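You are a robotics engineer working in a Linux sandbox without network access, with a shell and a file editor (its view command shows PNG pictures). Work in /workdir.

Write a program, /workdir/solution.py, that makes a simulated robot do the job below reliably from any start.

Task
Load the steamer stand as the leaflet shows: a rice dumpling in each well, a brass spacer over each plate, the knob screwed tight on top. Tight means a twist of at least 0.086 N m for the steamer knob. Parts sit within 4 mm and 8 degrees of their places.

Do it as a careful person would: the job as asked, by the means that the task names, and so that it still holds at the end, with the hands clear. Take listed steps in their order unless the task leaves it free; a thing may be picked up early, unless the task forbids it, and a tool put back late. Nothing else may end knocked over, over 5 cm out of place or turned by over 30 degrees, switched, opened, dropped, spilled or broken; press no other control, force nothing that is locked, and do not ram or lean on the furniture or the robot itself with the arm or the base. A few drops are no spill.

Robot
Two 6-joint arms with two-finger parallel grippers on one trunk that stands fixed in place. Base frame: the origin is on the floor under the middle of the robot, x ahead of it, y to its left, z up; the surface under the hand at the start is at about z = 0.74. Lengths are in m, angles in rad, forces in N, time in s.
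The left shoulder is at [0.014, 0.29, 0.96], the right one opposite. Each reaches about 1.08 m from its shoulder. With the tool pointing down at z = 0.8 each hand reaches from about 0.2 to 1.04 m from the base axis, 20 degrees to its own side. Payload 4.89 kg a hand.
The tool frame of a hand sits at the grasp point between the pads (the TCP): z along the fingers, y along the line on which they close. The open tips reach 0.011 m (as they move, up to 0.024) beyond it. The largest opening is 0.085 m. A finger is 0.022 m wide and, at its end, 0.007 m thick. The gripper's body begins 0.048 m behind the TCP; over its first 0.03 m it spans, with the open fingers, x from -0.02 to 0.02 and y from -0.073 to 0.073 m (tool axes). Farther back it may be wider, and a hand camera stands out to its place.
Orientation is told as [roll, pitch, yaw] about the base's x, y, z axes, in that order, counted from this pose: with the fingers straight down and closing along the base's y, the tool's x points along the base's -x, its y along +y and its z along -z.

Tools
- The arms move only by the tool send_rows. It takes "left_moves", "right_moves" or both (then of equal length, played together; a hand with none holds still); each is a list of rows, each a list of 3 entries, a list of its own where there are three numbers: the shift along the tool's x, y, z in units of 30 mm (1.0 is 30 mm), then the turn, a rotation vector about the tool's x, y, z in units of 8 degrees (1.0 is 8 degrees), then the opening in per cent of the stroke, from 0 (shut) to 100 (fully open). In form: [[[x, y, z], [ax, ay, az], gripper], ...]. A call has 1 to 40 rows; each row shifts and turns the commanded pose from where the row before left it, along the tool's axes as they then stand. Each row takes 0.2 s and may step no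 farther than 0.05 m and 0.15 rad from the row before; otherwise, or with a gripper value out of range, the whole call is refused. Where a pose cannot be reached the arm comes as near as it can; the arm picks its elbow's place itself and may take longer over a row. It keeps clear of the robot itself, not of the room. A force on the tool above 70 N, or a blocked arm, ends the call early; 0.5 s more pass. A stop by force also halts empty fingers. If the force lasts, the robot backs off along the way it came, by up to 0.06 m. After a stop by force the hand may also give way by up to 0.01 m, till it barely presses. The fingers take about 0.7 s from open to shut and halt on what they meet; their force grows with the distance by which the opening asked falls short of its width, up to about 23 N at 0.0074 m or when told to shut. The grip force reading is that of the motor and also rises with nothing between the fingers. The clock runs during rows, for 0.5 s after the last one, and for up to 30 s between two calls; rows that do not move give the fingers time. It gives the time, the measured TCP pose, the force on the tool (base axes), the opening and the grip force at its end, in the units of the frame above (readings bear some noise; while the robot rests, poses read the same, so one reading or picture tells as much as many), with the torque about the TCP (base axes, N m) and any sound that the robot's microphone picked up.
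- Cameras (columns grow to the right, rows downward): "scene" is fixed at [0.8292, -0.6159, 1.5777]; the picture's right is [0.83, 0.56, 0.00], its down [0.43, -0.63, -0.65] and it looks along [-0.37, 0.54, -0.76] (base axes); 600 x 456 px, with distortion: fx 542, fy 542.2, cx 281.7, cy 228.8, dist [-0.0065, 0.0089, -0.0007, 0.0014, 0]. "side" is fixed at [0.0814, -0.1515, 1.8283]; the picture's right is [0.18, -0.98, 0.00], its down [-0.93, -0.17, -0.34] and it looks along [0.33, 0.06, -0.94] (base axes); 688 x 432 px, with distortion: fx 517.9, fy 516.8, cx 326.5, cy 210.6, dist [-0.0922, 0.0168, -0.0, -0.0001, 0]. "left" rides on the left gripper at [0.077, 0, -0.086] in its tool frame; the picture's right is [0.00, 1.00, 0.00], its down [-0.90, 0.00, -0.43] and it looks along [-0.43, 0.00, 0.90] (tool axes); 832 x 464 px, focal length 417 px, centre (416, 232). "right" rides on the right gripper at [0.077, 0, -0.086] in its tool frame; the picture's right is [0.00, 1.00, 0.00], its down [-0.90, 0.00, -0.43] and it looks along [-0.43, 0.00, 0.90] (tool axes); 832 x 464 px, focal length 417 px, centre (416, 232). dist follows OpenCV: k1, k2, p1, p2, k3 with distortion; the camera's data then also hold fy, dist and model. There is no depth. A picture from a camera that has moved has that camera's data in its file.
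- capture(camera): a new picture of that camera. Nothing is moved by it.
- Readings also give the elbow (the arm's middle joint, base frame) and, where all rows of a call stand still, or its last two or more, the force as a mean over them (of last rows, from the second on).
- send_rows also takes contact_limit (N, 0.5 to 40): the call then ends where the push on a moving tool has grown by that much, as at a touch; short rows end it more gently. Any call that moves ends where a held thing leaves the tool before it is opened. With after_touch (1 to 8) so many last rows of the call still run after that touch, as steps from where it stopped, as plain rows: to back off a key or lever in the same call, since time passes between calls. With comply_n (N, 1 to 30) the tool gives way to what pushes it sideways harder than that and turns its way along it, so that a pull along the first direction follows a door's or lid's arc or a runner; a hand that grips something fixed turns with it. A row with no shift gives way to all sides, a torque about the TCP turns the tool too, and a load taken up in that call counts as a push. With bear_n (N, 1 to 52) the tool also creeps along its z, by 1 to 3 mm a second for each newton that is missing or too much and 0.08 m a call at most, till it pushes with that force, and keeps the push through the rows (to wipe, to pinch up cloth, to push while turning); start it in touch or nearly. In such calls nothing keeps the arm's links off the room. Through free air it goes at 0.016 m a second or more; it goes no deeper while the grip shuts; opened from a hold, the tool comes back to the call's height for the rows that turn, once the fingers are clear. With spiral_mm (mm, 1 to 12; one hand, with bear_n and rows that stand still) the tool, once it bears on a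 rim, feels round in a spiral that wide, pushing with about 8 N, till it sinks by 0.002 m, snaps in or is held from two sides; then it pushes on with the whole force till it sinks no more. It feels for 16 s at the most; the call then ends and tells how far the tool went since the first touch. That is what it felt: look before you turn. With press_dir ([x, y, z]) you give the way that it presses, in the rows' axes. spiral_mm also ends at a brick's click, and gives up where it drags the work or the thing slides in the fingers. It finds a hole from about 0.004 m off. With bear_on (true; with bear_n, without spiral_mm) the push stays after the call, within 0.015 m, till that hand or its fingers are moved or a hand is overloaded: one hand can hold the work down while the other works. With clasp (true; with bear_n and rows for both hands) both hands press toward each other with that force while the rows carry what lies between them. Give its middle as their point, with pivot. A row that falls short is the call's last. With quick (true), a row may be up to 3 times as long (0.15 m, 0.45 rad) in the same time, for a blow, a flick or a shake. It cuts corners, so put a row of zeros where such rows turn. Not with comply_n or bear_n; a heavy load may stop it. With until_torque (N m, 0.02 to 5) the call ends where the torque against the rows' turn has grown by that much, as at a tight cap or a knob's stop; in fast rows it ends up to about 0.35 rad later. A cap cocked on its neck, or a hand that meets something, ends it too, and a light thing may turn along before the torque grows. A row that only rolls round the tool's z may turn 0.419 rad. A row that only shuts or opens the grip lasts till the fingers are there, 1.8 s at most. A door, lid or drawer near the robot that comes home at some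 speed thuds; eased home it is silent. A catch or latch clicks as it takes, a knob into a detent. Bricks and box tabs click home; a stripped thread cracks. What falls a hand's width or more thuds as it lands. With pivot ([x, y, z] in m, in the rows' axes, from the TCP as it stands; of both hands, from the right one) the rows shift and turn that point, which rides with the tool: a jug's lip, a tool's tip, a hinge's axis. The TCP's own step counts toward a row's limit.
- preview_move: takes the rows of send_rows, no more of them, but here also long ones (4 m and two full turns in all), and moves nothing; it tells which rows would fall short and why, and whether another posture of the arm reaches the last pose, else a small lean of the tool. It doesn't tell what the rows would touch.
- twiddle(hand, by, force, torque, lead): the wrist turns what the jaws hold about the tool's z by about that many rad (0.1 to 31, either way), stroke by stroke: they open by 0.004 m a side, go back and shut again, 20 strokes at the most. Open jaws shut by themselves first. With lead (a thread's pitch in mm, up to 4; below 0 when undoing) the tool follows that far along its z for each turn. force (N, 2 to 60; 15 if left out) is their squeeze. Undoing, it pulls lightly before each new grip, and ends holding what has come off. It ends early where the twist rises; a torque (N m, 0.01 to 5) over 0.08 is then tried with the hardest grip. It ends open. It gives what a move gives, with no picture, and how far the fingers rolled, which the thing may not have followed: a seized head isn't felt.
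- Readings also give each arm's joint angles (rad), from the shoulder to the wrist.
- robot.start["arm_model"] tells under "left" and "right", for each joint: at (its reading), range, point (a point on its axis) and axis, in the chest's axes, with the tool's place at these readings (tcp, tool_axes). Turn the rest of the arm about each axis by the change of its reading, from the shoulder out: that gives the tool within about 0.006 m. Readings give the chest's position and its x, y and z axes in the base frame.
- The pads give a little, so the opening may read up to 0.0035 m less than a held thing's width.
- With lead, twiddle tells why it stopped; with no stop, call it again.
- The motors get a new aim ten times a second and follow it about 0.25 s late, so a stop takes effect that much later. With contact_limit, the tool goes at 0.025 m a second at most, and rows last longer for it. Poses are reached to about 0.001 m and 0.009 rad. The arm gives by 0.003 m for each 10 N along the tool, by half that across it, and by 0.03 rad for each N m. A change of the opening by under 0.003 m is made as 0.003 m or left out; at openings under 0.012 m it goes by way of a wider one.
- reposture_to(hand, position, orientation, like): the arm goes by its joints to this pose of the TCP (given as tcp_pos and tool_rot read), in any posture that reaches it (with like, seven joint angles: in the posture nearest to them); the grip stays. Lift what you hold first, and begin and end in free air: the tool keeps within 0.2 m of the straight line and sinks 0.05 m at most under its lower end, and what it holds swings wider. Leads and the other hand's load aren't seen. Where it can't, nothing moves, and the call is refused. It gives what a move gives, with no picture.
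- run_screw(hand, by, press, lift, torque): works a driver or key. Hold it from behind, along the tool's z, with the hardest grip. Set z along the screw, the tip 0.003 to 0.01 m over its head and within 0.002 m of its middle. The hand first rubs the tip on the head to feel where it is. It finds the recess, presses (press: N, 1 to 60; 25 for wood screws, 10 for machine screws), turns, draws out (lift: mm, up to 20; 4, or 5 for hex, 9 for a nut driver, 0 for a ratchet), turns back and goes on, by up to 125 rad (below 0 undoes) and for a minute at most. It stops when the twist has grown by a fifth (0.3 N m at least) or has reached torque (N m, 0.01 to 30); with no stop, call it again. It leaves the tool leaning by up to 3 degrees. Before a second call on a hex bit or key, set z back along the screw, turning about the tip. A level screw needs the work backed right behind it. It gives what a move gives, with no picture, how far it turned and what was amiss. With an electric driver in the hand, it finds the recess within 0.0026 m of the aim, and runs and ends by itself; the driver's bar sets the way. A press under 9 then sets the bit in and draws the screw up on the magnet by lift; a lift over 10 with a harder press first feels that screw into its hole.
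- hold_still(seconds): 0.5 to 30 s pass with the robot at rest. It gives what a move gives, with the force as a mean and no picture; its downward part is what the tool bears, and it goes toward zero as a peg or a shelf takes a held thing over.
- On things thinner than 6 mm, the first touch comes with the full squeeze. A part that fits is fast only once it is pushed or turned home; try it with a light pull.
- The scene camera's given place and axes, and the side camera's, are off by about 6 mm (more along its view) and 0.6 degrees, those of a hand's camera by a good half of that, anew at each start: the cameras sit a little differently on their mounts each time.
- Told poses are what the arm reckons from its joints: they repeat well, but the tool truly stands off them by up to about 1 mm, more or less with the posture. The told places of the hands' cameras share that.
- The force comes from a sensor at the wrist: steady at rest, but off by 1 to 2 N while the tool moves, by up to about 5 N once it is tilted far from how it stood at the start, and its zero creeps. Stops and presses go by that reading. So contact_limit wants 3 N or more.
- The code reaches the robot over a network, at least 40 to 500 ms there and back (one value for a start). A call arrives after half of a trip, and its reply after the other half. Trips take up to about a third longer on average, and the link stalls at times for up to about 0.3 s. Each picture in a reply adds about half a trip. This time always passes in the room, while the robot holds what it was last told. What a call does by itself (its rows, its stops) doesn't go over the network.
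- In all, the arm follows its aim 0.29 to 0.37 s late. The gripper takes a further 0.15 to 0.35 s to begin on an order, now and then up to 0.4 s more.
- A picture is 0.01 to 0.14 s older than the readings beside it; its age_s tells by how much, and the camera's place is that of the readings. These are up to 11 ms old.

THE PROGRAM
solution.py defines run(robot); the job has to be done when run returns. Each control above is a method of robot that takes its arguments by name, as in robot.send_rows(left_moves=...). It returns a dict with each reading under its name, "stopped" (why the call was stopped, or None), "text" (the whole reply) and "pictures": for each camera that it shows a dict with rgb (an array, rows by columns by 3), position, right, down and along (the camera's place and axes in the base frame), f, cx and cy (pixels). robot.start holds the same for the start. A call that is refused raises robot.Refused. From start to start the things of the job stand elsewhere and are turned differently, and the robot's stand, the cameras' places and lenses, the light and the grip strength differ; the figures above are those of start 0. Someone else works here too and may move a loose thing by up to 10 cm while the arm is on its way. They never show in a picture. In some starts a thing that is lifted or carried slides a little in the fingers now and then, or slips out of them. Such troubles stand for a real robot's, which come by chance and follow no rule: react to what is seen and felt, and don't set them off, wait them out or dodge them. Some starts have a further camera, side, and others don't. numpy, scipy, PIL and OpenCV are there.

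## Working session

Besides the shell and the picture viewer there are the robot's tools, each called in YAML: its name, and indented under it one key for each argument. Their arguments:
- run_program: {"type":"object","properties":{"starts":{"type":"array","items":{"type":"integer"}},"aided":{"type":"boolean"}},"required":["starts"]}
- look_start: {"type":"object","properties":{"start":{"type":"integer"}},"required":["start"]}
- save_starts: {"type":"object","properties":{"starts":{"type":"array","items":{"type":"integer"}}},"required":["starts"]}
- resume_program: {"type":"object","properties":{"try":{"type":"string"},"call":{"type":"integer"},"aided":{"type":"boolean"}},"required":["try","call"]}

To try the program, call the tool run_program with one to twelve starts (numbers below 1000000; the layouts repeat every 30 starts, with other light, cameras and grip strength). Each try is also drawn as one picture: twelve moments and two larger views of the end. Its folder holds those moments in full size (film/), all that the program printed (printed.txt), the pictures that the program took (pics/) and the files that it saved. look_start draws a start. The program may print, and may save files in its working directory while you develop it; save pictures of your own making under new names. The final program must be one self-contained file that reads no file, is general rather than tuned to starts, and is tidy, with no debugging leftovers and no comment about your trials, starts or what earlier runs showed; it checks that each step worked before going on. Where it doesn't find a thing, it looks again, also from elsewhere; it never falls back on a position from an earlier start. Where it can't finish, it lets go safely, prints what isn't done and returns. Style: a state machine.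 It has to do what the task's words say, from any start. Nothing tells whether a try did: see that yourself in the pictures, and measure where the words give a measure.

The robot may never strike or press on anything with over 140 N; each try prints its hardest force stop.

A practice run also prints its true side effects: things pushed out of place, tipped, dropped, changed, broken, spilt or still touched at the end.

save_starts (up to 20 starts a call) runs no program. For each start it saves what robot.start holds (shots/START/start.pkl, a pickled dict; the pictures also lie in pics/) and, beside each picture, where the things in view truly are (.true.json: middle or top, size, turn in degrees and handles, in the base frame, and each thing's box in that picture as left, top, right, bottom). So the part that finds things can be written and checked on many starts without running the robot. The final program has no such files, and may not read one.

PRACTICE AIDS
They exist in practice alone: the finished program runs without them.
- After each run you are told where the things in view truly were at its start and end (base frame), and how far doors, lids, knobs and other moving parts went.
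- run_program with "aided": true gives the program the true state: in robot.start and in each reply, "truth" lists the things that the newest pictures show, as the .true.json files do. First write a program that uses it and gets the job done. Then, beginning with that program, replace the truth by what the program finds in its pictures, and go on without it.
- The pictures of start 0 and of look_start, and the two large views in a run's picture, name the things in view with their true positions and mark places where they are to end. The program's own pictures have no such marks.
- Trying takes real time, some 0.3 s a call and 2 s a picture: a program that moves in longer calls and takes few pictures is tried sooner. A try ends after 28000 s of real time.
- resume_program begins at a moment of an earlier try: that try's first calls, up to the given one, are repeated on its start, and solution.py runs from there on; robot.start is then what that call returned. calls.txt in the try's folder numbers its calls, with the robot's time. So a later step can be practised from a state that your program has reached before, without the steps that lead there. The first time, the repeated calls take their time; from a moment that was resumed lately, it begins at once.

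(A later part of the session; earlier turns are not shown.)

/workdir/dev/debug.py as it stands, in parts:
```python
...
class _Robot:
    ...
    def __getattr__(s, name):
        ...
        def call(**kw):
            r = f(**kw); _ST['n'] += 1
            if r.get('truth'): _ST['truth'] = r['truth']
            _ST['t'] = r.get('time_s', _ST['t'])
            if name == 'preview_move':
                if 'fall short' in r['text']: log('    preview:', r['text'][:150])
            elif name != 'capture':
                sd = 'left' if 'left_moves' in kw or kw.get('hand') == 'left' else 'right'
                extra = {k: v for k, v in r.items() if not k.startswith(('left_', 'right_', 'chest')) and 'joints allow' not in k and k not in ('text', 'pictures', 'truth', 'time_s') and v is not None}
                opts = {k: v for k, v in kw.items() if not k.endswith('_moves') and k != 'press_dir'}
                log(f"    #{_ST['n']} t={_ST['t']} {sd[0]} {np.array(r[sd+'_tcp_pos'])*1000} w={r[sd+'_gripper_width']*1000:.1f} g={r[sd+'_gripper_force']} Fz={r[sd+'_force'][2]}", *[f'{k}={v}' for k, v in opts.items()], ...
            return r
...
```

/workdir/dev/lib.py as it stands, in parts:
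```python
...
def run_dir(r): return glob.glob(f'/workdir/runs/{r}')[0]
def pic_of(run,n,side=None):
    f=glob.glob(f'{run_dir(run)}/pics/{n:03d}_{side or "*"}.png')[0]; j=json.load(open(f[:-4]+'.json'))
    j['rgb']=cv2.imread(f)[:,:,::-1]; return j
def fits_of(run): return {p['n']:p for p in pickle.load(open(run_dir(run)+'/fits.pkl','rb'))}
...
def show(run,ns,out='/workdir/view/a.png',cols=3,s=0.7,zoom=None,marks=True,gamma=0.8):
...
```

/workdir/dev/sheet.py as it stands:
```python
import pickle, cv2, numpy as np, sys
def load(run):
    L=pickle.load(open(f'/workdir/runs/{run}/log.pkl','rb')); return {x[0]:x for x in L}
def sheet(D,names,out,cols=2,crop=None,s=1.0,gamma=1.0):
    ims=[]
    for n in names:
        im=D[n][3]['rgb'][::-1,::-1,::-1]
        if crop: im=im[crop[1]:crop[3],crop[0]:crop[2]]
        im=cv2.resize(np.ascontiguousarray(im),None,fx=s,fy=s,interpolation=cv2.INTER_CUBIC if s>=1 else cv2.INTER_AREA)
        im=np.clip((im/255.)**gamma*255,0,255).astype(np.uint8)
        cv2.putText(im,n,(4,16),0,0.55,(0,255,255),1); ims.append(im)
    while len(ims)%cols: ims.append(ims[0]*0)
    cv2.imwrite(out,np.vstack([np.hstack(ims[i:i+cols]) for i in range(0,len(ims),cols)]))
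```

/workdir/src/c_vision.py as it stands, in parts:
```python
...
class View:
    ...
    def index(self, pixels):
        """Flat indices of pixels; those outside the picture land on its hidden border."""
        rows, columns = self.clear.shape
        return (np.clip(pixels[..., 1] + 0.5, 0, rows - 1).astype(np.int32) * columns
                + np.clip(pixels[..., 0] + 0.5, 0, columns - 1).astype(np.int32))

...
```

```bash
cd /workdir; cat src/e_job.py
```

```text
# ---------------------------------------------------------------- the job

TWIST = 0.12          # N m, a safe way above the 0.086 that counts as tight
FIRST_WELL = 75       # bearing of a well of the lowest plate; each further plate is turned by 60 degrees
TRIES_PER_STEP = 8


@dataclass
class Grip:
    """How a kind of part is held. Those that go on the rod are held aslant, which keeps the hand off the rod."""
    side: str
    tilt: float
    back: float       # the TCP stands this far behind the part's axis
    rises: tuple      # and at one of these heights over its foot, the best first
    open_to: float
    shut_to: float
    let_go: float
    widths: tuple     # the range of openings that means it is held


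GRIPS = {
    "plate": Grip("left", 37, 0.005, (0.039,), 0.042, 0.0, 0.036, (0.019, 0.028)),
    "dumpling": Grip("right", 0, 0.0, (0.031, 0.034), 0.048, 0.032, 0.044, (0.0322, 0.040)),
    "spacer": Grip("right", 35, 0.005, (0.028, 0.031), 0.036, 0.0, 0.034, (0.017, 0.026)),
    "knob": Grip("right", 0, 0.0, (0.037, 0.040), 0.046, 0.0, 0.044, (0.025, 0.035)),
}
LOW_DUMPLING_GRIP = replace(GRIPS["dumpling"], tilt=13, back=0.0045, rises=(0.032, 0.035))
STEPS = [(shape, tier) for tier in range(3) for shape in (PLATE, DUMPLING, SPACER)] + [(KNOB, 2)]
ROBOT_FRONT = np.array([[0.16, y, TABLE + z] for y in np.arange(-0.6, 0.6, 0.02) for z in (0.04, 0.07)])


class Defeat(Exception):
    """The job cannot be finished."""


class Loader:
    """The state machine. Each state is a method that returns the next state."""

    def __init__(self, robot):
        self.robot = robot
        self.hands = {side: Hand(robot, side) for side in ("left", "right")}
        self.step = 0
        self.tries = 0
        self.plates = 0            # plates on the rod
        self.top = None            # pose of the top plate, or of the bare stand
        self.dumplings = {}        # sightings of the dumplings in the top plate's wells
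        self.leaflet = None        # points of the space that is kept free behind the stand
        self.tray = None
        self.area = {}             # where each hand last found loose parts
        self.things = []           # sightings of the loose parts
        self.choices = []          # those among them that may be taken next
        self.misses = []           # places where a pick came to nothing
        self.part = None           # the sighting of the part that is being fetched
        self.grasp = None          # the hand's pose for taking it
        self.held = None           # its pose in the tool's axes, while it is held
        self.well = None           # the well that it is meant for
        self.seat_yaw = None       # its turn in its place, counted from the top plate's

    def run(self):
        state = self.find_stand
        try:
            while state:
                try:
                    state = state()
                except (Trouble, self.robot.Refused) as trouble:
                    print(f"{self.label}: {trouble}")
                    self.tries += 1
                    if self.tries > TRIES_PER_STEP:
                        raise Defeat("too many tries") from trouble
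                    state = self.recover
        except Defeat as defeat:
            self.give_up(defeat)

    # ------------------------------------------------------------ what the present step is about

    @property
    def shape(self):
        return STEPS[self.step][0]

    @property
    def tier(self):
        return STEPS[self.step][1]

    @property
    def label(self):
        return "knob" if self.shape is KNOB else f"{self.shape.name} of tier {self.tier + 1}"

    @property
    def grip(self):
        return LOW_DUMPLING_GRIP if (self.shape, self.tier) == (DUMPLING, 0) else GRIPS[self.shape.name]

    @property
    def hand(self):
        return self.hands[self.grip.side]

    def other(self, hand):
        return self.hands["right" if hand.side == "left" else "left"]

    def seat(self, yaw=None, well=None):
        """The pose in which the part belongs."""
        rot = about_z(self.top.yaw + (self.seat_yaw if yaw is None else yaw))
        if self.shape is DUMPLING:
            return Pose(self.top.place(WELLS[self.well if well is None else well]), rot)
        top_foot = TIER_FEET[self.plates - 1] if self.plates else TABLE
        foot = {"plate": TIER_FEET[self.tier], "spacer": top_foot + PLATE.height, "knob": KNOB_SEAT}[self.shape.name]
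        return Pose(self.top.pos + UP * (foot - top_foot), rot)

    # ------------------------------------------------------------ seeing

    def lookouts(self, hand, first):
        """Points of the table to look at, beginning with first."""
        grid = [np.array([x, y * hand.sign, TABLE]) for x in (0.38, 0.60, 0.82) for y in (0.46, 0.22, -0.02, -0.22)]
        return [at_height(first, TABLE)] + sorted(grid, key=lambda point: apart(point, first))

    def overview(self, hand, point, distance=0.42):
        """A view from above, with the other hand out of the way."""
        self.other(hand).park()
        goal = hand.viewpoint(point, distance, -20, 0)
        hand.travel(goal, opening=FULL_OPENING if self.held is None or hand is not self.hand else None)
        return hand.look()

    def top_shape(self, plates=None):
        plates = self.plates if plates is None else plates
        return (PLATES_ON_ROD[plates - 1], TIER_FEET[plates - 1]) if plates else (STAND, TABLE)

    def sight_top(self, hand, view):
        """The top of the stack where it is thought to be, or None."""
        shape, _ = self.top_shape()
        spread = doubt(0.004, 0.001 if hand.calibrated else 0.006, 0.5)
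        sighting = search(shape, view, self.top, spread, 0.012, (-6, -3, 0, 3, 6) if self.plates else None)
        return sighting if convinces(sighting) else None

    def note_top(self, hand, sightings):
        """Takes the stack's pose from the last sighting and from those that agree with it."""
        last = sightings[-1]
        sightings = [s for s in sightings if np.linalg.norm(s.pose.pos - last.pose.pos) < 0.003]
        guess = Pose(at_height(last.pose.pos, self.top_shape()[1]), about_z(last.pose.yaw))
        self.top = fuse(sightings, guess, doubt(0.01, 0.0008 if hand.calibrated else 0.006, 0.3))[0]

    def seek_stack(self, hand, first):
        """Looks over the table till the stack is found."""
        shape, foot = self.top_shape()
        for point in self.lookouts(hand, first):
            for found in detect(shape, self.overview(hand, point), foot, 0.006)[:4]:
                self.top = found.pose
                view = self.overview(hand, at_height(self.top.pos, foot) - [0.05, 0, 0], 0.34)
                sighting = self.sight_top(hand, view)
                if sighting and shows_rod(view, sighting.pose.pos, foot):
                    self.note_top(hand, [sighting])
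                    return view
        raise Defeat("the stand is not to be seen")

    def view_stack(self, hand):
        """Measures the stack from right above and returns that view."""
        yaw = hand.neutral(hand.pose) + np.clip(hand.twist(hand.pose), -90, 90)
        hand.travel(hand.viewpoint(self.top.pos, max(0.24, ROD_TOP + 0.18 - self.top.pos[2]), -18, yaw), FULL_OPENING)
        view = hand.look()
        sighting = self.sight_top(hand, view)
        if not sighting:
            return self.seek_stack(hand, self.top.pos)
        self.note_top(hand, [sighting])
        return view

    def calibrate(self, hand, shape, pose):
        """Finds how the camera really sits on the hand, from four views of a plate."""
        sightings = []
        middle = hand.neutral(Pose(pose.pos, tool(0)))
        for yaw, tilt, distance in ((0, -20, 0.30), (65, 5, 0.32), (-15, 20, 0.36), (-65, 5, 0.32)):
            goal = raised(hand.viewpoint(pose.pos + 0.012 * UP, distance, tilt, middle + yaw))
            if hand.suits(goal) and hand.reaches(hand.route(goal)):
                hand.travel(goal, FULL_OPENING)
                sightings.append(search(shape, hand.look(), pose, doubt(0.01, 0.006, 3), 0.016, (-3, 0, 3)))
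                if sightings[-1].spots < 10:
                    raise Trouble("the plate is no longer where it was")
        guess = Pose(pose.pos, swing(pose.rot[:, 2], UP) @ pose.rot) if pose.lean < 3 else pose
        spread = doubt(0.01, 0.01, 0.3 if pose.lean < 3 else 5)
        _, mount, worst = fuse(sightings, guess, spread, np.repeat([0.004, 0.008], 3))
        if len(sightings) < 3 or worst > 0.001:
            raise Trouble("the views of the plate do not agree")
        hand.mount, hand.calibrated = mount, True

    def stack_body(self):
        return lathe([(0.078, TABLE), (0.078, self.top_shape()[1] + 0.03 * bool(self.plates))], 24) + at_height(self.top.pos, 0)

    def loose_parts(self, hand, view):
        """The parts that this hand has to do with, wherever they stand on the table."""
        if hand.side == "left":
            found = detect(PLATE, view, BOARD_TOP - 0.002, 0.006)
            return [s for s in found if apart(s.pose.pos, self.top.pos) > 0.07]
        view = view.without([self.stack_body()], 2)
        things = []
        found = [s for shape in (DUMPLING, SPACER, KNOB) for s in detect(shape, view, TRAY_FLOOR - 0.001)]
        for s in sorted(found, key=lambda s: -s.match - (s.shape is SPACER)):
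            if all(apart(s.pose.pos, t.pose.pos) > 0.6 * (s.shape.radius + t.shape.radius) for t in things):
                things.append(s)
        return things

    def sight_held(self, view):
        """Measures how the part sits in the fingers, where it may have slid or swung."""
        hand, shape = self.hand, self.shape
        guess = hand.pose @ self.held
        line = np.arange(-12, 13) * 0.0007
        shifts = np.dstack(np.meshgrid(line, 0.0, line)).reshape(-1, 3)
        shifts = np.vstack([shifts + (0, side, 0) for side in (-0.0007, 0, 0.0007)]) @ hand.pose.rot.T
        yaws = {"plate": range(-12, 13, 3), "knob": KNOB.yaws}.get(shape.name, (0,))
        tries = [Pose(guess.pos, guess.rot @ about_z(yaw)) for yaw in yaws]
        lean = 1 if shape is DUMPLING else 3
        sighting = best_fit(shape, view, tries, shifts, doubt(0.002, 0.002, lean))
        if sighting.match < 0.4:
            raise Trouble("the part is not seen in the fingers")
        guess = Pose(guess.pos, guess.rot @ about_z(wrap(sighting.pose.yaw - guess.yaw)))
        self.held = hand.pose.inverse() @ fuse([sighting], guess, doubt(0.0008, 0.002, lean))[0]

    def without_held(self, view):
        skin = (self.hand.pose @ self.held).place(SKINS[self.shape.name])
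        return self.hand.without_fingers(view).without([skin], 8)

    def read_wells(self, view):
        """Notes the dumplings in the top plate's wells."""
        self.dumplings = {}
        for well, place in enumerate(self.top.place(WELLS)):
            sighting = search(DUMPLING, view, Pose(place), doubt(0.004, 0.001), 0.009)
            if convinces(sighting):
                self.dumplings[well] = sighting

    def badly_seated(self):
        return [s for well, s in self.dumplings.items() if apart(s.pose.pos, self.top.place(WELLS[well])) > 0.0025]

    # ------------------------------------------------------------ planning

    def obstacles(self, but=None):
        things = [s for s in self.things + list(self.dumplings.values()) if s is not but]
        points = [s.pose.place(SKINS[s.shape.name]) for s in things] + [ROBOT_FRONT]
        points.append(SKINS["stand"] + at_height(self.top.pos, TABLE))
        if self.plates:
            points.append(self.top.place(SKINS["plate"]))
        if self.tray:
            points.append(self.tray.place(SKINS["tray"]))
        return np.vstack(points)

    def awkwardness(self, pose, opening, obstacles):
        """The cost of coming straight down to this pose: little room for the hand, or a twisted wrist."""
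        if not self.hand.suits(pose):
            return math.inf
        width = self.grip.widths[1] - 0.004
        gap = min(clearance(pose.shifted(UP * h), opening, width, obstacles) for h in (0, 0.025, 0.06, 0.11))
        behind = clearance(pose, opening, width, self.leaflet)
        return (max(0.0, 0.006 - gap) / 0.003) ** 2 + (0.03 - behind) / 0.02 + (self.hand.twist(pose) / 110) ** 2

    def grasp_pose(self, part, yaw, rise):
        """The hand's pose for taking a part that stands in the given pose."""
        lean = swing(UP, part.rot[:, 2]) if part.lean > 3 else np.eye(3)
        return Pose(part.pos + lean @ (UP * rise - self.grip.back * heading(yaw)), lean @ tool(yaw, self.grip.tilt))

    def hold(self, grasp, part):
        """The part's pose in the tool's axes; a round part counts as facing the way of the hand."""
        if self.shape is PLATE:
            return grasp.inverse() @ part
        yaw = bearing(grasp.rot[:, 1]) - 90
        return grasp.inverse() @ Pose(part.pos, (swing(UP, part.rot[:, 2]) if part.lean > 3 else np.eye(3)) @ about_z(yaw))

    def berths(self, held):
        """The ways of setting the held part in its place, as (cost, well, yaw), the best first."""
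        if self.shape is PLATE:
            first = 60 if self.plates else FIRST_WELL - self.top.yaw
            ways = [(None, first + 120 * k) for k in range(3)]
        elif self.shape is DUMPLING:
            ways = [(well, 120 * well + side + aside) for well in range(3) if well not in self.dumplings
                    for side in ((180, 0) if self.tier else (180,)) for aside in (-20, -10, 0, 10, 20)]
        else:
            ways = [(None, yaw) for yaw in range(0, 360, 10)]
        obstacles = self.obstacles()
        obstacles = obstacles[np.linalg.norm(obstacles[:, :2] - self.top.pos[:2], axis=1) < 0.25]
        costs = [self.awkwardness(self.seat(yaw, well) @ held.inverse(), self.grip.let_go, obstacles) for well, yaw in ways]
        return sorted([(cost, *way) for cost, way in zip(costs, ways) if cost < math.inf], key=lambda way: way[0])

    def over_seat(self, foot, held, yaw=None, well=None):
        """The hand's pose with the part's foot at this height right over its place."""
        seat = self.seat(yaw, well)
        return Pose(at_height(seat.pos, foot), seat.rot) @ held.inverse()

    def hovers(self, held, yaw=None, well=None):
        """The poses from which the stack is measured with the part in the hand, seen past that part."""
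        over = self.over_seat(ROD_TOP + 0.026, held, yaw, well)
        if self.grip.tilt < 20:
            return [over]
        camera = over.place(CAMERA.pos)
        behind = unit(at_height(camera - self.top.pos, 0))
        back = 0.8 * (camera[2] - self.top.pos[2] - 0.01) - apart(camera, self.top.pos)
        last = over.shifted(behind * (back + (0.02 if self.shape is SPACER else 0)))
        axis, aside = Pose(self.top.pos), -30 if self.hand.twist(last) > 0 else 30
        return [axis @ Pose(np.zeros(3), about_z(aside)) @ axis.inverse() @ last, last]

    def way_out(self, grasp, hover):
        """Up clear of the neighbours, then rising toward the stand."""
        clear = grasp.shifted(UP * 0.04)
        toward = at_height(self.top.pos - grasp.pos, 0)
        high = at_height(grasp.pos + unit(toward) * max(0.0, np.linalg.norm(toward) - 0.21), max(hover.pos[2], clear.pos[2]))
        return [clear, Pose(high, grasp.rot), hover]

    # ------------------------------------------------------------ the states

    def find_stand(self):
        left = self.hands["left"]
        self.seek_stack(left, np.array([0.52, 0.15, TABLE]))
        self.leaflet = at_height(self.top.pos, TABLE) + np.array(
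            [[0.16 + 0.35 * z, y, z] for y in np.arange(-0.26, 0.26, 0.02) for z in np.arange(0.02, 0.28, 0.02)])
        self.area = {side: self.top.pos + (-0.02, 0.27 * hand.sign, 0) for side, hand in self.hands.items()}
        return self.find_part

    def find_part(self):
        hand = self.hand
        if not hand.calibrated and self.plates:
            self.other(hand).park()
            self.view_stack(hand)
            self.calibrate(hand, self.top_shape()[0], self.top)
        for point in self.lookouts(hand, self.area[hand.side]):
            view = self.overview(hand, point)
            if hand.side == "right":
                view = self.survey_tray(hand, view, point)
            self.things = self.loose_parts(hand, view)
            self.choices = [s for s in self.things if s.shape is self.shape and self.misses_at(s) < 3]
            if self.choices and not hand.calibrated:
                best = min(self.choices, key=lambda s: apart(s.pose.pos, (0.6, 0.3)) + self.misses_at(s))
                self.misses.append(best.pose.pos)
                self.area[hand.side] = np.mean([s.pose.pos for s in self.things], 0)
                self.calibrate(hand, PLATE, best.pose)
                self.misses.pop()
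                return self.find_part
            if self.choices:
                return self.plan
        raise Defeat(f"no {self.shape.name} is to be seen")

    def survey_tray(self, hand, view, point):
        """Notes the tray's pose; the first time, it looks again to get the whole tray into the picture."""
        tray = find_tray(view)
        green = np.argwhere(is_green(view.smooth) & (view.clear > 0))[:, ::-1]
        if self.tray is None and len(green) > 2000:
            middle = tray.pos if tray else np.median(view.on_level(green, TABLE), 0)
            if tray is None or apart(middle - (0.05, 0, 0), point) > 0.03:
                view = self.overview(hand, middle - (0.05, 0, 0))
                tray = find_tray(view)
        if tray:
            self.tray, self.area["right"] = tray, tray.place(np.array([-0.05, 0, 0]))
        return view

    def misses_at(self, sighting):
        return sum(apart(sighting.pose.pos, place) < 0.008 for place in self.misses)

    def plan(self):
        """Chooses the part, the grasp and the way of setting it down, all within the arm's reach."""
        hand, options = self.hand, []
        for part in self.choices:
            obstacles = self.obstacles(but=part)
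            obstacles = obstacles[np.linalg.norm(obstacles[:, :2] - part.pose.pos[:2], axis=1) < 0.25]
            for yaw in range(-180, 180, 10):
                for rank, rise in enumerate(self.grip.rises):
                    grasp = self.grasp_pose(part.pose, yaw, rise)
                    cost = self.awkwardness(grasp, self.grip.open_to, obstacles)
                    if cost < math.inf and self.shape is PLATE:
                        cost += min([way[0] for way in self.berths(self.hold(grasp, part.pose))], default=math.inf)
                    options.append((cost + 0.6 * rank + 4 * (1 - part.match) + 2 * self.misses_at(part), part, grasp))
        options = sorted([option for option in options if option[0] < math.inf], key=lambda option: option[0])
        for _, part, grasp in options[:24]:
            held = self.hold(grasp, part.pose)
            if not hand.reaches(hand.route(grasp)):
                continue
            for _, well, yaw in self.berths(held)[:3]:
                hovers = self.hovers(held, yaw, well)
                seated = self.seat(yaw, well) @ held.inverse()
                if hand.reaches(hand.route(grasp) + self.way_out(grasp, hovers[0]) + hovers[1:] + [raised(seated), seated]):
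                    self.part, self.grasp, self.well, self.seat_yaw = part, grasp, well, yaw
                    return self.pick
        self.misses += [part.pose.pos for part in self.choices]
        raise Trouble("no grasp is within reach")

    def pick(self):
        hand, grip, first = self.hand, self.grip, self.part
        hand.travel(self.grasp.shifted(UP * 0.045), grip.open_to)
        lean = 3 if self.shape is PLATE else 0.2
        close = search(self.shape, hand.look(), first.pose, doubt(0.003, 0.002, lean), 0.008,
                       (-3, 0, 3) if self.shape is PLATE else None)
        self.misses.append(first.pose.pos)
        if not convinces(close) or apart(close.pose.pos, first.pose.pos) > 0.006:
            raise Trouble("the part is not where it was")
        part = fuse([first, close], first.pose, doubt(0.01, 0.003, lean))[0]
        grasp = self.grasp.shifted(part.pos - first.pose.pos)
        hand.move(grasp.shifted(UP * 0.028))
        if hand.feel(grasp, 3.5) and hand.pose.pos[2] > grasp.pos[2] + 0.003:
            raise Trouble("the fingers met something on the way down")
        hand.grip(grip.shut_to)
        self.held = self.hold(hand.pose, part)
        self.held.pos[1] = 0.0
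        self.feel_held()
        self.misses.pop()
        self.dumplings = {well: s for well, s in self.dumplings.items() if s is not first}
        return self.carry

    def feel_held(self):
        low, high = self.grip.widths
        if not low <= self.hand.width <= high:
            raise Trouble("the fingers do not hold the part")

    def carry(self):
        clear, *rest = self.way_out(self.hand.pose, self.hovers(self.held)[0])
        self.hand.move(clear, stride=0.015)
        self.feel_held()
        self.hand.move(*rest, stride=0.03)
        return self.aim

    def aim(self):
        """Measures the held part and the stack from just above the rod."""
        hand, sightings = self.hand, []
        for hover in self.hovers(self.held):
            if np.abs(hover.step_from(hand.pose)).max() > 0.012:
                hand.move(*hand.route(hover), stride=0.03)
            self.feel_held()
            view = hand.look(hide_fingers=False)
            self.sight_held(view)
            sightings.append(self.sight_top(hand, self.without_held(view)))
        if not sightings[-1]:
            return self.follow_stand
        self.note_top(hand, [s for s in sightings if s])
        return {"dumpling": self.set_dumpling, "knob": self.screw_knob}.get(self.shape.name, self.thread)

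    def follow_stand(self):
        """The stand is not where it was: the free hand finds it again."""
        print(f"{self.label}: the stand is not where it was")
        self.tries += 1
        if self.tries > TRIES_PER_STEP:
            raise Defeat("the stand cannot be measured")
        scout = self.other(self.hand)
        view = self.seek_stack(scout, self.top.pos)
        if self.plates:
            self.read_wells(view)
        scout.park()
        for _, well, yaw in self.berths(self.held):
            seated = self.seat(yaw, well) @ self.held.inverse()
            if self.hand.reaches(self.hovers(self.held, yaw, well) + [raised(seated), seated]):
                self.well, self.seat_yaw = well, yaw
                return self.aim
        raise Defeat("the stand is out of reach")

    def foot(self):
        return (self.hand.pose @ self.held).pos[2]

    def lowered(self, foot):
        return self.hand.pose.shifted(UP * (foot - self.foot()))

    def feel_for_rod(self):
        down = (-UP @ self.hand.pose.rot).tolist()
        self.hand.send([[[0, 0, 0], [0, 0, 0], self.hand.percent]] * 2, bear_n=4, spiral_mm=4, press_dir=down)

    def come_over_rod(self):
        self.hand.move(self.over_seat(ROD_TOP + 0.014, self.held), stride=0.02)
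        self.hand.move(self.over_seat(ROD_TOP + 0.005, self.held), stride=0.005)

    def thread(self):
        """Slides a plate or a spacer down the rod."""
        hand, seat = self.hand, self.seat().pos[2]
        self.come_over_rod()
        if hand.feel(self.over_seat(max(ROD_TOP - 0.012, seat + 0.005), self.held), 4, 0.004):
            self.feel_for_rod()
            if self.foot() > ROD_TOP - 0.006:
                raise Trouble("the hole did not find the rod")
        for force in (5, 9):
            if self.foot() > seat + 0.003 or force == 5:
                hand.feel(self.lowered(seat - 0.003), force)
        if self.foot() > seat + 0.006:
            raise Trouble("the part does not go down to its place")
        self.let_go(-0.07 * hand.pose.rot[:, 2])
        return self.check

    def set_dumpling(self):
        hand = self.hand
        hand.move(self.over_seat(self.seat().pos[2] + 0.04, self.held), stride=0.03)
        self.feel_held()
        view = hand.look(hide_fingers=False)
        self.sight_held(view)
        sighting = self.sight_top(hand, self.without_held(view))
        if not sighting:
            raise Trouble("the plate is not seen under the dumpling")
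        self.note_top(hand, [sighting])
        goal = self.seat() @ self.held.inverse()
        lowest = min(goal.place(part)[:, 2].min() for part in finger_parts(self.grip.shut_to))
        goal = goal.shifted(UP * max(0.0, self.top.pos[2] + 0.0135 - lowest))
        hand.move(goal.shifted(UP * 0.012), stride=0.01)
        if hand.feel(goal, 3, 0.004) and hand.pose.pos[2] > goal.pos[2] + 0.005:
            raise Trouble("the dumpling met something over its well")
        self.let_go(0.04 * UP)
        return self.check

    def screw_knob(self):
        hand = self.hand
        self.come_over_rod()
        if not hand.feel(self.over_seat(ROD_TOP - 0.008, self.held), 4, 0.003):
            raise Trouble("the knob missed the rod")
        if self.foot() > ROD_TOP - 0.001:
            self.feel_for_rod()
        return self.tighten

    def tighten(self):
        hand = self.hand
        for _ in range(7):
            reply = self.robot.twiddle(hand=hand.side, by=10, force=15, torque=TWIST, lead=1.0)
            hand.note(reply)
            hand.opening = hand.width
            if reply["stopped"]:
                break
        self.tight = "torque asked for" in (reply["stopped"] or "")
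        self.let_go(0.04 * UP)
        return self.check

    def let_go(self, retreat):
        self.held = None
        self.hand.grip(max(self.grip.let_go, self.hand.width + 0.004))
        self.hand.move(self.hand.pose.shifted(retreat), stride=0.02)

    def check(self):
        """Looks whether the step is done, and goes on or tries it again."""
        hand = self.hand
        if self.shape is DUMPLING:
            self.read_wells(self.view_stack(hand))
            self.choices = self.badly_seated()
            if self.choices:
                print(f"{self.label}: it is off the middle of its well")
                self.tries += 1
                if self.tries < 4:
                    return self.plan
            done = len(self.dumplings) == 3
        else:
            done = self.sits(hand.look()) or self.sits(self.side_view(hand))
        if not done:
            return self.find_part
        print(f"{self.label}: done")
        if self.step + 1 == len(STEPS):
            return self.finish
        self.step, self.tries, self.misses = self.step + 1, 0, []
        return self.find_part

    def side_view(self, hand):
        pose = Pose(self.top.pos, tool(0))
        hand.travel(raised(hand.viewpoint(self.seat(0).pos, 0.26, 15, hand.neutral(pose))), FULL_OPENING)
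        return hand.look()

    def sits(self, view):
        """Whether the view shows the plate, spacer or knob in its place. A plate becomes the stack's new top."""
        if self.shape is PLATE:
            seat = self.seat(60 if self.plates else FIRST_WELL - self.top.yaw)
            sighting = search(PLATES_ON_ROD[self.tier], view, seat, doubt(0.004, 0.002, 1), 0.008, range(-60, 60, 3))
            if not convinces(sighting) or abs(sighting.pose.pos[2] - seat.pos[2]) > 0.003:
                return False
            self.plates, self.dumplings = self.tier + 1, {}
            self.note_top(self.hand, [sighting])
            return True
        below = self.sight_top(self.hand, view)
        if not below:
            return False
        self.note_top(self.hand, [below])
        seat = self.seat(0)
        sighting = best_fit(self.shape, view, [Pose(seat.pos, about_z(yaw)) for yaw in self.shape.yaws],
                            np.outer(np.arange(-3, 11) * 0.001, UP), doubt(0.0005, 0.003))
        return convinces(sighting) and np.linalg.norm(sighting.pose.pos - seat.pos) < 0.003

    def recover(self):
        """Backs off. With the part still in the fingers it aims again; else it looks how things stand."""
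        hand = self.hand
        low, high = self.grip.widths
        if self.held is not None and low <= hand.width <= high:
            hand.move(raised(hand.pose), stride=0.02)
            return self.aim
        dropped, self.held = self.held is not None, None
        if hand.opening < self.grip.open_to:
            hand.grip(self.grip.open_to)
        hand.move(raised(hand.pose), stride=0.02)
        if self.leaflet is None:
            return self.find_stand
        return self.check if dropped else self.find_part

    def finish(self):
        for hand in self.hands.values():
            hand.park()
        print("The steamer stand is loaded and the knob is tight.")

    def give_up(self, reason):
        print(f"Stopped at the {self.label}: {reason}.")


def run(robot):
    Loader(robot).run()
```

```bash
cd /workdir; sed -i "s/r = f(\*\*kw); _ST\['n'\] += 1/r = f(**kw); _ST['n'] += name != 'preview_move'/" dev/debug.py; ls runs/010_start0 runs/010_start0/pics | head -80; head -c 1500 runs/010_start0/calls.txt
```

```text
runs/010_start0:
calls.txt
film
film.png
fits.pkl
log.txt
pics
printed.txt
solution.py

runs/010_start0/pics:
000_left.json
000_left.png
000_right.json
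000_right.png
000_scene.json
000_scene.png
000_side.json
000_side.png
003_left.json
003_left.png
006_left.json
006_left.png
008_left.json
008_left.png
012_left.json
012_left.png
015_left.json
015_left.png
019_left.json
019_left.png
021_left.json
021_left.png
026_left.json
026_left.png
034_left.json
034_left.png
036_left.json
036_left.png
045_left.json
045_left.png
049_right.json
049_right.png
053_right.json
053_right.png
056_right.json
056_right.png
060_right.json
060_right.png
063_right.json
063_right.png
066_right.json
066_right.png
071_right.json
071_right.png
074_right.json
074_right.png
079_right.json
079_right.png
089_right.json
089_right.png
091_right.json
091_right.png
096_right.json
096_right.png
104_right.json
104_right.png
106_right.json
106_right.png
113_right.json
113_right.png
115_right.json
115_right.png
120_right.json
120_right.png
128_right.json
128_right.png
133_right.json
133_right.png
141_right.json
1 1.8 s send_rows
2 3.2 s send_rows
3 3.4 s capture
4 6.5 s send_rows
5 6.6 s capture
6 9.2 s send_rows
7 9.3 s capture
8 10.8 s preview_move
9 12.4 s send_rows
10 12.5 s capture
11 12.9 s preview_move
12 15.7 s send_rows
13 15.8 s capture
14 16.2 s preview_move
15 20.7 s send_rows
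16 20.8 s capture
17 23.8 s send_rows
18 24.0 s capture
19 25.6 s preview_move
20 25.8 s preview_move
21 29.4 s send_rows
22 29.5 s capture
23 30.7 s send_rows
24 32.7 s send_rows
25 35.0 s send_rows
26 36.4 s send_rows
27 40.8 s send_rows
28 40.9 s capture
29 43.2 s send_rows
30 43.3 s capture
31 45.3 s send_rows
32 46.5 s send_rows
33 48.3 s send_rows
34 54.9 s send_rows
35 56.3 s send_rows
36 57.9 s send_rows
37 58.0 s capture
38 62.5 s send_rows
39 66.5 s send_rows
40 66.7 s capture
41 67.0 s preview_move
42 68.8 s send_rows
43 68.9 s capture
44 69.3 s preview_move
45 72.1 s send_rows
46 72.2 s capture
47 72.7 s preview_move
48 75.7 s send_rows
49 75.8 s capture
50 76.2 s preview_move
51 78.4 s send_rows
52 78.5 s capture
53 81.5 s send_rows
54 81.6 s capture
55 85.4 s preview_move
56 85.5 s preview_move
57 88.2 s send_rows
58 88.3 s capture
59 90.6 s send_rows
60 92.4 s send_rows
61 92.5 s capture
62 96.4 s preview_move
63 96.5 s preview_move
64 99.1 s send_rows
65 99.3 s capture
66 100.4 s send_rows
67 102.4 s send_rows
68 103.8 s send_rows
69 105.9 s send_rows
70 107.1 s send_rows
71 109.5 s send_rows
72 111.5 s send_rows
73 111.6 s capture
74 114.0 s send_rows
75 114.1 s capture
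76 117.2 s # Notes (dev only)
```

View /workdir/start0/pics/000_scene.png

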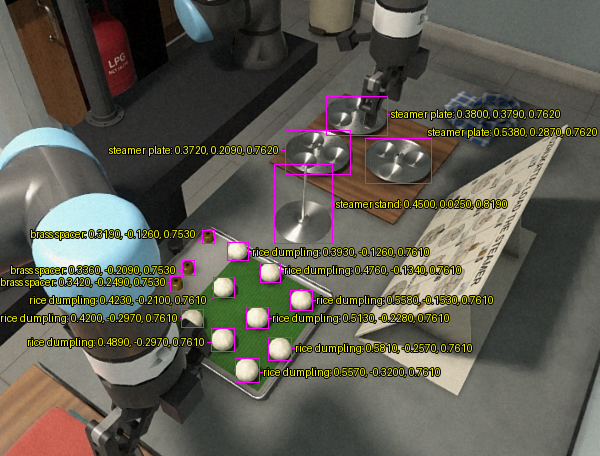

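```bash
cd /workdir; sed -i "s/_ST\['n'\] += name != 'preview_move'/_ST['n'] += 1/" dev/debug.py
python3 - <<'E'
import re
s=open('dev/lib.py').read()
s=s.replace("""    f=glob.glob(f'{run_dir(run)}/pics/{n:03d}_{side or "*"}.png')[0]; j=json.load(open(f[:-4]+'.json'))""",
"""    F=[f for f in sorted(glob.glob(f'{run_dir(run)}/pics/*.png'),key=lambda f:int(os.path.basename(f).split('_')[0])) if not os.path.basename(f).startswith('000')]
    N=sorted(fits_of(run)); f=F[len(F)-len(N)+N.index(n)]; j=json.load(open(f[:-4]+'.json'))""")
open('dev/lib.py','w').write(s)
E
python3 - <<'E'
exec(open('/workdir/dev/lib.py').read())
F=fits_of('010_start0'); print(len(F), len(glob.glob('/workdir/runs/010_start0/pics/*.png')))
print([(n,p['state'].split()[0]) for n,p in F.items()])
show('010_start0',[65,79,99,110,85,87],zoom=130,s=3)
E
```

```text
47 51
[(3, 'seek_stack'), (5, 'seek_stack'), (7, 'find_part'), (10, 'calibrate'), (13, 'calibrate'), (16, 'calibrate'), (18, 'find_part'), (22, 'pick'), (28, 'aim'), (30, 'aim'), (37, 'check'), (40, 'find_part'), (43, 'calibrate'), (46, 'calibrate'), (49, 'calibrate'), (52, 'calibrate'), (54, 'calibrate'), (58, 'pick'), (61, 'find_part'), (65, 'pick'), (73, 'check'), (75, 'find_part'), (79, 'pick'), (85, 'aim'), (87, 'set_dumpling'), (93, 'check'), (95, 'find_part'), (99, 'pick'), (106, 'find_part'), (110, 'pick'), (117, 'find_part'), (121, 'pick'), (124, 'find_part'), (128, 'pick'), (134, 'aim'), (136, 'set_dumpling'), (142, 'check'), (144, 'find_part'), (148, 'pick'), (154, 'aim'), (156, 'set_dumpling'), (162, 'check'), (164, 'find_part'), (168, 'pick'), (174, 'aim'), (176, 'aim'), (184, 'check')]
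```

View /workdir/view/a.png

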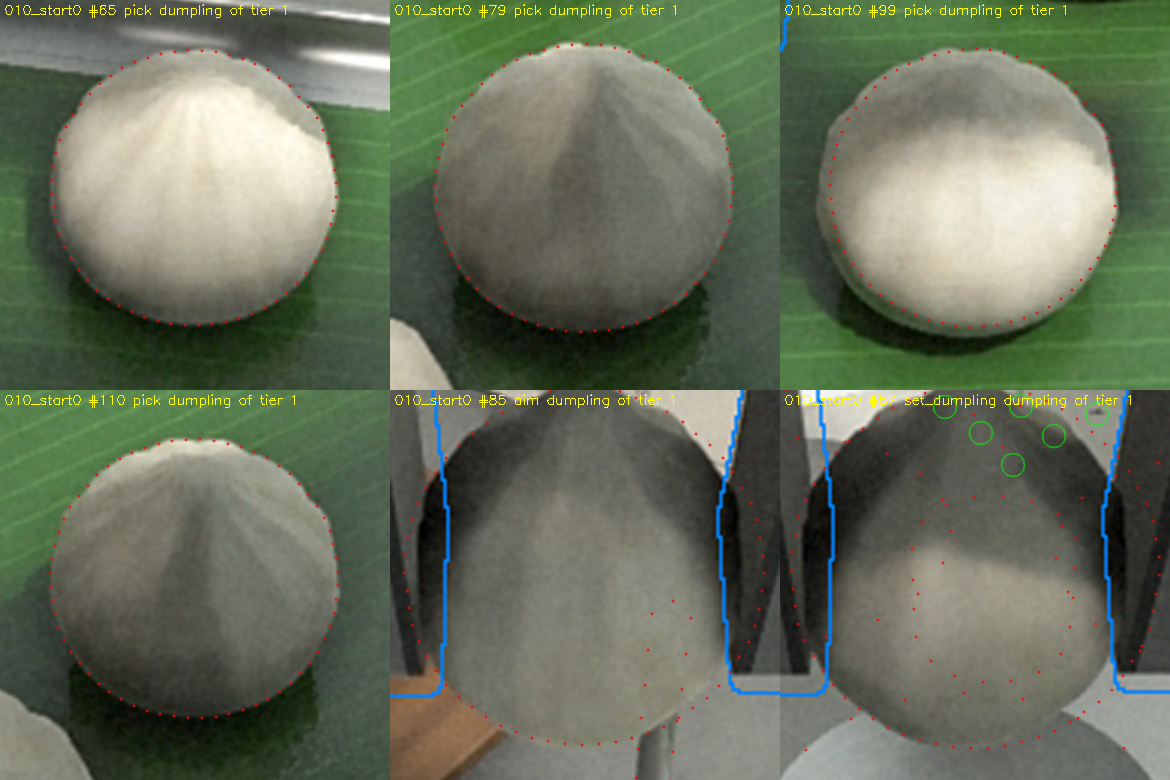

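```bash
cd /workdir; grep -n -E "held|dumpling m=|w=0\.03|w=3|!!|wells" runs/010_start0/log.txt | cut -c1-230 | head -90
```

```text
46:      held [18.   0.7 35. ] moved [ 1.8  0.3 -0.3] [-0.1 -0.2 -0.1] err=[0.9 0.2 0.3] tilt=0 dyaw=-0.5
51:      held [17.7  0.8 35.4] moved [ 0.4 -0.2 -0.2] [-0.  -0.  -0.1] err=[ 1.3 -0.4  0.4] tilt=1 dyaw=-1.0
59:    #35 t=56.3 l p=[0.442, 0.0301, 0.7905] w=0.0363 g=0.1 F=[-0.8, -2.0, 0.4]  {"left joints allow a turn about the tool's z of": [2.793, -3.142]}
60:    #36 t=57.9 l p=[0.4097, 0.0574, 0.8465] w=0.0363 g=0.1 F=[0.0, -1.8, -0.1]  {"left joints allow a turn about the tool's z of": [2.793, -3.142]}
66:    #38 t=62.5 l p=[0.4498, 0.5598, 1.0813] w=0.0363 g=0.1 F=[-0.1, -0.3, -0.2]  {"left joints allow a turn about the tool's z of": [2.269, -3.665]}
73:    #43 look right yaw=35
91:      grasp p=[ 416.9 -212.1  779.8] yaw=10 twist=-2 well=1 seat_yaw=37 gap=25.9
95:      fit dumpling m=0.44 sh=1.00 sp=0 p=[ 424.7 -207.6  749.1] lean=0.0 err=[-51.3 -19.6   5.6] tilt=0 no
96:  !! Trouble the part is not where it was
106:      grasp p=[ 551.  -155.2  779. ] yaw=10 twist=-5 well=1 seat_yaw=37 gap=16.1
110:      fit dumpling m=0.95 sh=1.00 sp=0 p=[ 557.1 -152.1  745.1] lean=0.0 err=[-0.9  0.9  1.6] tilt=0 OK
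113:    #68 t=103.8 r p=[0.5526, -0.154, 0.7786] w=0.0333 g=1.5 F=[-0.6, 0.7, 0.5]  {"right joints allow a turn about the tool's z of": [2.967, -3.142]}
115:    #69 t=105.9 r p=[0.5523, -0.154, 0.8182] w=0.0225 g=0.0 F=[-0.5, 0.0, -0.7]  {'stopped': 'stopped in row 3 (right hand): the held thing left the tool; the commanded pose is now the measured one', "right joints allow a turn
116:  !! Trouble stopped in row 3 (right hand): the held thing left the tool; the commanded pose is now the measured one
125:      fit dumpling m=0.39 sh=1.00 sp=0 p=[447.6  64.3 754.4] lean=0.0 err=[ 54.6 190.3  10.9] tilt=0 no
126:      fit dumpling m=0.38 sh=1.00 sp=0 p=[406.   22.  754.7] lean=0.0 err=[ 13.  148.   11.2] tilt=0 no
127:      fit dumpling m=0.38 sh=1.00 sp=0 p=[475.1   5.4 754.3] lean=0.0 err=[ -0.9 139.4  10.8] tilt=0 no
135:      grasp p=[ 508.9 -227.2  773.3] yaw=-30 twist=-42 well=1 seat_yaw=36 gap=8.1
139:      fit dumpling m=1.00 sh=1.00 sp=0 p=[ 512.5 -227.2  745.4] lean=0.0 err=[-0.5  0.8  1.9] tilt=0 OK
142:    #82 t=124.9 r p=[0.5101, -0.2261, 0.7747] w=0.0327 g=3.2 F=[-0.6, -0.5, 0.5]  {"right joints allow a turn about the tool's z of": [2.269, -3.665]}
144:    #83 t=126.3 r p=[0.5099, -0.226, 0.815] w=0.0327 g=2.3 F=[-0.3, -0.2, -1.1]  {"right joints allow a turn about the tool's z of": [2.269, -3.665]}
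145:    #84 t=130.5 r p=[0.402, 0.0108, 0.9563] w=0.0327 g=2.5 F=[-0.7, 0.2, -0.8]  {"right joints allow a turn about the tool's z of": [2.967, -2.967]}
147:    #85 look right yaw=36
148:      fit dumpling m=0.73 sh=1.00 sp=0 p=[407.   15.3 923.1] lean=1.0 err=[ 1.9  2.6 -2.4] tilt=0 OK
149:      held [ 2.1  0.2 31.4] moved [0.3 0.4 0.3] [-0.8  0.1 12.8] err=[ 0.2  1.4 -0.4] tilt=0
153:    #86 t=132.6 r p=[0.402, 0.0109, 0.8261] w=0.0327 g=2.7 F=[-0.9, 0.3, 0.0]  {"right joints allow a turn about the tool's z of": [2.793, -3.316]}
155:      fit dumpling m=0.70 sh=1.00 sp=0 p=[406.   13.3 794.8] lean=0.4 err=[ 1.   0.2 -0.7] tilt=1 OK
156:      held [ 2.2 -0.4 31.6] moved [ 0.1 -0.5 -0.3] [-0.  -0.1 15.1] err=[ 1.2  0.3 -0.9] tilt=1
159:    #88 t=135.3 r p=[0.4015, 0.0125, 0.8015] w=0.0327 g=2.7 F=[-1.0, 0.4, 0.0]  {"right joints allow a turn about the tool's z of": [2.443, -3.491]}
160:    #89 t=136.8 r p=[0.4011, 0.0133, 0.7892] w=0.0327 g=2.5 F=[-1.0, 0.1, -0.4] {'contact_limit': 3} {"right joints allow a turn about the tool's z of": [2.443, -3.491]}
168:      fit dumpling m=0.39 sh=1.00 sp=0 p=[447.8  68.9 754.1] lean=0.0 err=[41.8 54.9 -0.4] tilt=2 no
169:      fit dumpling m=0.98 sh=1.00 sp=0 p=[404.   14.  756.4] lean=0.0 err=[-2.   0.   1.9] tilt=2 OK
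170:      fit dumpling m=0.38 sh=1.00 sp=0 p=[481.9 -11.5 754.8] lean=0.0 err=[ 75.9 -25.5   0.3] tilt=2 no
171:      wells {1: array([-1.6,  0.6,  2. ])}
183:      fit dumpling m=0.86 sh=1.00 sp=0 p=[ 492.8 -297.   740.7] lean=0.0 err=[ 3.8 -0.  -2.8] tilt=0 OK
186:    #102 t=156.4 r p=[0.4837, -0.2976, 0.7793] w=0.042 g=0.1 F=[-0.8, -0.1, -0.3]  {'stopped': 'stopped in row 1 (right hand): the held thing left the tool; the commanded pose is now the measured one', "right joints allow a tu
187:  !! Trouble stopped in row 1 (right hand): the held thing left the tool; the commanded pose is now the measured one
202:      fit dumpling m=0.98 sh=1.00 sp=0 p=[ 494.8 -179.3  745.6] lean=0.0 err=[-1.2  0.7  2.1] tilt=0 OK
205:    #113 t=174.0 r p=[0.4922, -0.1782, 0.7759] w=0.0357 g=1.9 F=[-0.4, -0.3, 0.1]  {'stopped': 'stopped in row 1 (right hand): the held thing left the tool; the commanded pose is now the measured one', "right joints allow a tu
206:  !! Trouble stopped in row 1 (right hand): the held thing left the tool; the commanded pose is now the measured one
221:      fit dumpling m=0.78 sh=1.00 sp=0 p=[ 424.7 -297.1  740. ] lean=0.0 err=[ 4.7 -0.1 -3.5] tilt=0 OK
222:  !! Trouble the part is not where it was
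236:      fit dumpling m=1.00 sh=1.00 sp=0 p=[ 473.8 -133.7  745.6] lean=0.0 err=[-2.2  0.3  2.1] tilt=0 OK
239:    #131 t=202.7 r p=[0.4743, -0.1407, 0.7804] w=0.0333 g=1.2 F=[-0.6, 0.9, 1.1]  {"right joints allow a turn about the tool's z of": [4.189, -1.745]}
241:    #132 t=204.1 r p=[0.4734, -0.14, 0.8199] w=0.0327 g=1.7 F=[-0.6, 0.8, -0.5]  {"right joints allow a turn about the tool's z of": [4.189, -1.745]}
242:    #133 t=207.3 r p=[0.4804, -0.0096, 0.9571] w=0.0327 g=1.4 F=[-0.4, 0.2, 0.0]  {"right joints allow a turn about the tool's z of": [4.538, -1.396]}
245:      fit dumpling m=0.78 sh=1.00 sp=0 p=[477.3  -3.8 923. ] lean=0.5 err=[ 0.3 -0.9  2.5] tilt=0 OK
246:      held [ 2.9 -0.3 33.8] moved [ 0.3  0.1 -1.1] [ 0.5  0.2 -7.8] err=[ 0.6 -1.6  3.2] tilt=0
250:    #135 t=209.5 r p=[0.4805, -0.0092, 0.8285] w=0.0327 g=1.4 F=[-0.5, 0.8, 0.1]  {"right joints allow a turn about the tool's z of": [4.712, -1.222]}
252:      fit dumpling m=0.69 sh=1.00 sp=0 p=[476.7  -3.2 794.1] lean=0.2 err=[-0.2 -0.2  2.6] tilt=0 OK
253:      held [ 2.7 -0.4 33.8] moved [ 0.   0.3 -0. ] [-0.1  0.1  1.7] err=[ 0.3 -1.1  3.6] tilt=0
256:    #137 t=211.2 r p=[0.4796, -0.0091, 0.8018] w=0.0327 g=0.9 F=[-0.3, 0.9, 0.7]  {"right joints allow a turn about the tool's z of": [4.712, -1.222]}
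257:    #138 t=212.8 r p=[0.4804, -0.0098, 0.7901] w=0.0327 g=1.7 F=[-0.1, -0.1, 2.7] {'contact_limit': 3} {"right joints allow a turn about the tool's z of": [4.712, -1.222]}
265:      fit dumpling m=0.42 sh=1.00 sp=0 p=[463.3  60.  754.3] lean=0.0 err=[-13.7  63.   -0.2] tilt=2 no
266:      fit dumpling m=1.00 sh=1.00 sp=0 p=[403.7  14.1 754. ] lean=0.0 err=[-1.3  0.1 -0.5] tilt=2 OK
267:      fit dumpling m=0.70 sh=1.00 sp=0 p=[475.7  -4.2 753.5] lean=0.0 err=[-1.3 -1.2 -1. ] tilt=2 OK
268:      wells {1: array([-2. ,  0.8, -0.2]), 2: array([-1.6, -0.1, -0.6])}
276:      grasp p=[ 553.5 -143.5  775.9] yaw=30 twist=16 well=0 seat_yaw=-84 gap=5.2
279:    #148 look right yaw=30
280:      fit dumpling m=0.75 sh=1.00 sp=0 p=[ 560.9 -137.8  741.1] lean=0.0 err=[ 4.9  1.2 -3.4] tilt=42 OK
283:    #151 t=233.2 r p=[0.552, -0.1436, 0.7845] w=0.0327 g=3.3 F=[-0.3, 0.5, 0.7]  {"right joints allow a turn about the tool's z of": [3.316, -2.793]}
285:    #152 t=234.6 r p=[0.5513, -0.1438, 0.8239] w=0.0324 g=1.8 F=[-0.7, 0.3, -1.1]  {"right joints allow a turn about the tool's z of": [3.316, -2.793]}
286:    #153 t=240.5 r p=[0.4572, 0.0712, 0.9614] w=0.0324 g=1.9 F=[0.3, -0.4, -0.2]  {"right joints allow a turn about the tool's z of": [0.698, -5.236]}
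289:      fit dumpling m=0.59 sh=1.00 sp=0 p=[457.   67.6 926.2] lean=0.2 err=[-2.   2.5  4.7] tilt=42 OK
290:      held [ 4.5  0.5 35.9] moved [ 0.5  0.3 -1. ] [  0.    0.3 -21.2] err=[-2.   2.   4.3] tilt=42
294:    #155 t=242.6 r p=[0.4555, 0.0701, 0.8308] w=0.0324 g=1.8 F=[-0.3, -0.1, 0.2]  {"right joints allow a turn about the tool's z of": [1.047, -4.887]}
296:      fit dumpling m=0.64 sh=1.00 sp=0 p=[458.6  65.4 792.9] lean=0.5 err=[-1.2 -0.6  2.4] tilt=41 OK
297:      held [ 4.2  1.4 36.2] moved [ 1.   0.1 -0.2] [ -0.1   0.6 -12.6] err=[-2.   0.8  4.1] tilt=41
300:    #157 t=245.1 r p=[0.4538, 0.0693, 0.8024] w=0.0324 g=1.9 F=[-0.3, -0.2, -0.3]  {"right joints allow a turn about the tool's z of": [1.396, -4.712]}
301:    #158 t=246.8 r p=[0.4532, 0.0701, 0.792] w=0.0324 g=1.9 F=[-0.1, 0.0, 0.7] {'contact_limit': 3} {'stopped': "stopped in row 3 (right hand): the force on the tool changed by as much as was asked; the commanded pose now lies
309:      fit dumpling m=0.77 sh=1.00 sp=0 p=[457.   65.  752.1] lean=0.0 err=[-2.  -1.  -3.4] tilt=41 OK
310:      fit dumpling m=0.89 sh=1.00 sp=0 p=[403.7  14.1 754.9] lean=0.0 err=[-1.3  0.1  0.4] tilt=2 OK
311:      fit dumpling m=0.84 sh=1.00 sp=0 p=[475.2  -5.7 755.1] lean=0.0 err=[-0.8 -0.7  0.6] tilt=2 OK
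312:      wells {0: array([-0.4, -0.7, -2.1]), 1: array([-1.5,  0.3,  0. ]), 2: array([-1. , -0.3,  0.3])}
322:    #167 t=261.3 r p=[0.3312, -0.207, 0.8122] w=0.0357 g=0.1 F=[-0.6, -1.0, -0.9]  {"right joints allow a turn about the tool's z of": [1.92, -4.014]}
325:    #169 t=262.6 r p=[0.3314, -0.2056, 0.7996] w=0.0357 g=0.0 F=[-0.1, -0.8, -0.9]  {"right joints allow a turn about the tool's z of": [1.92, -4.014]}
326:    #170 t=264.6 r p=[0.332, -0.2064, 0.7716] w=0.0357 g=0.0 F=[-0.8, -0.7, -0.9] {'contact_limit': 3.5} {"right joints allow a turn about the tool's z of": [1.92, -4.014]}
334:      held [11.9  1.  25.7] moved [-0.2  1.  -0.1] [-0.8  0.9 -3.5] err=[ 0.   1.5 -0.1] tilt=0
339:      held [11.9  0.9 25.8] moved [ 0.1  0.  -0. ] [ 0.  -0.2 -7.6] err=[-0.5  1.7 -0.3] tilt=0
348:    #182 t=295.6 r p=[0.4442, 0.0197, 0.8076] w=0.0345 g=0.1 F=[-1.1, 0.7, -0.5]  {"right joints allow a turn about the tool's z of": [3.316, -2.618]}
349:    #183 t=297.2 r p=[0.4207, -0.015, 0.8635] w=0.0345 g=0.0 F=[-1.3, 1.1, -1.3]  {"right joints allow a turn about the tool's z of": [3.491, -2.618]}
355:      wells {0: array([ 0.7,  0. , -2.2]), 1: array([-0.3,  1. ,  0.4]), 2: array([0.1, 0.4, 0.8])}
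357:    #185 t=301.7 r p=[0.4523, -0.562, 1.0778] w=0.0345 g=0.1 F=[-0.1, 0.7, 0.2]  {"right joints allow a turn about the tool's z of": [3.665, -2.269]}
```

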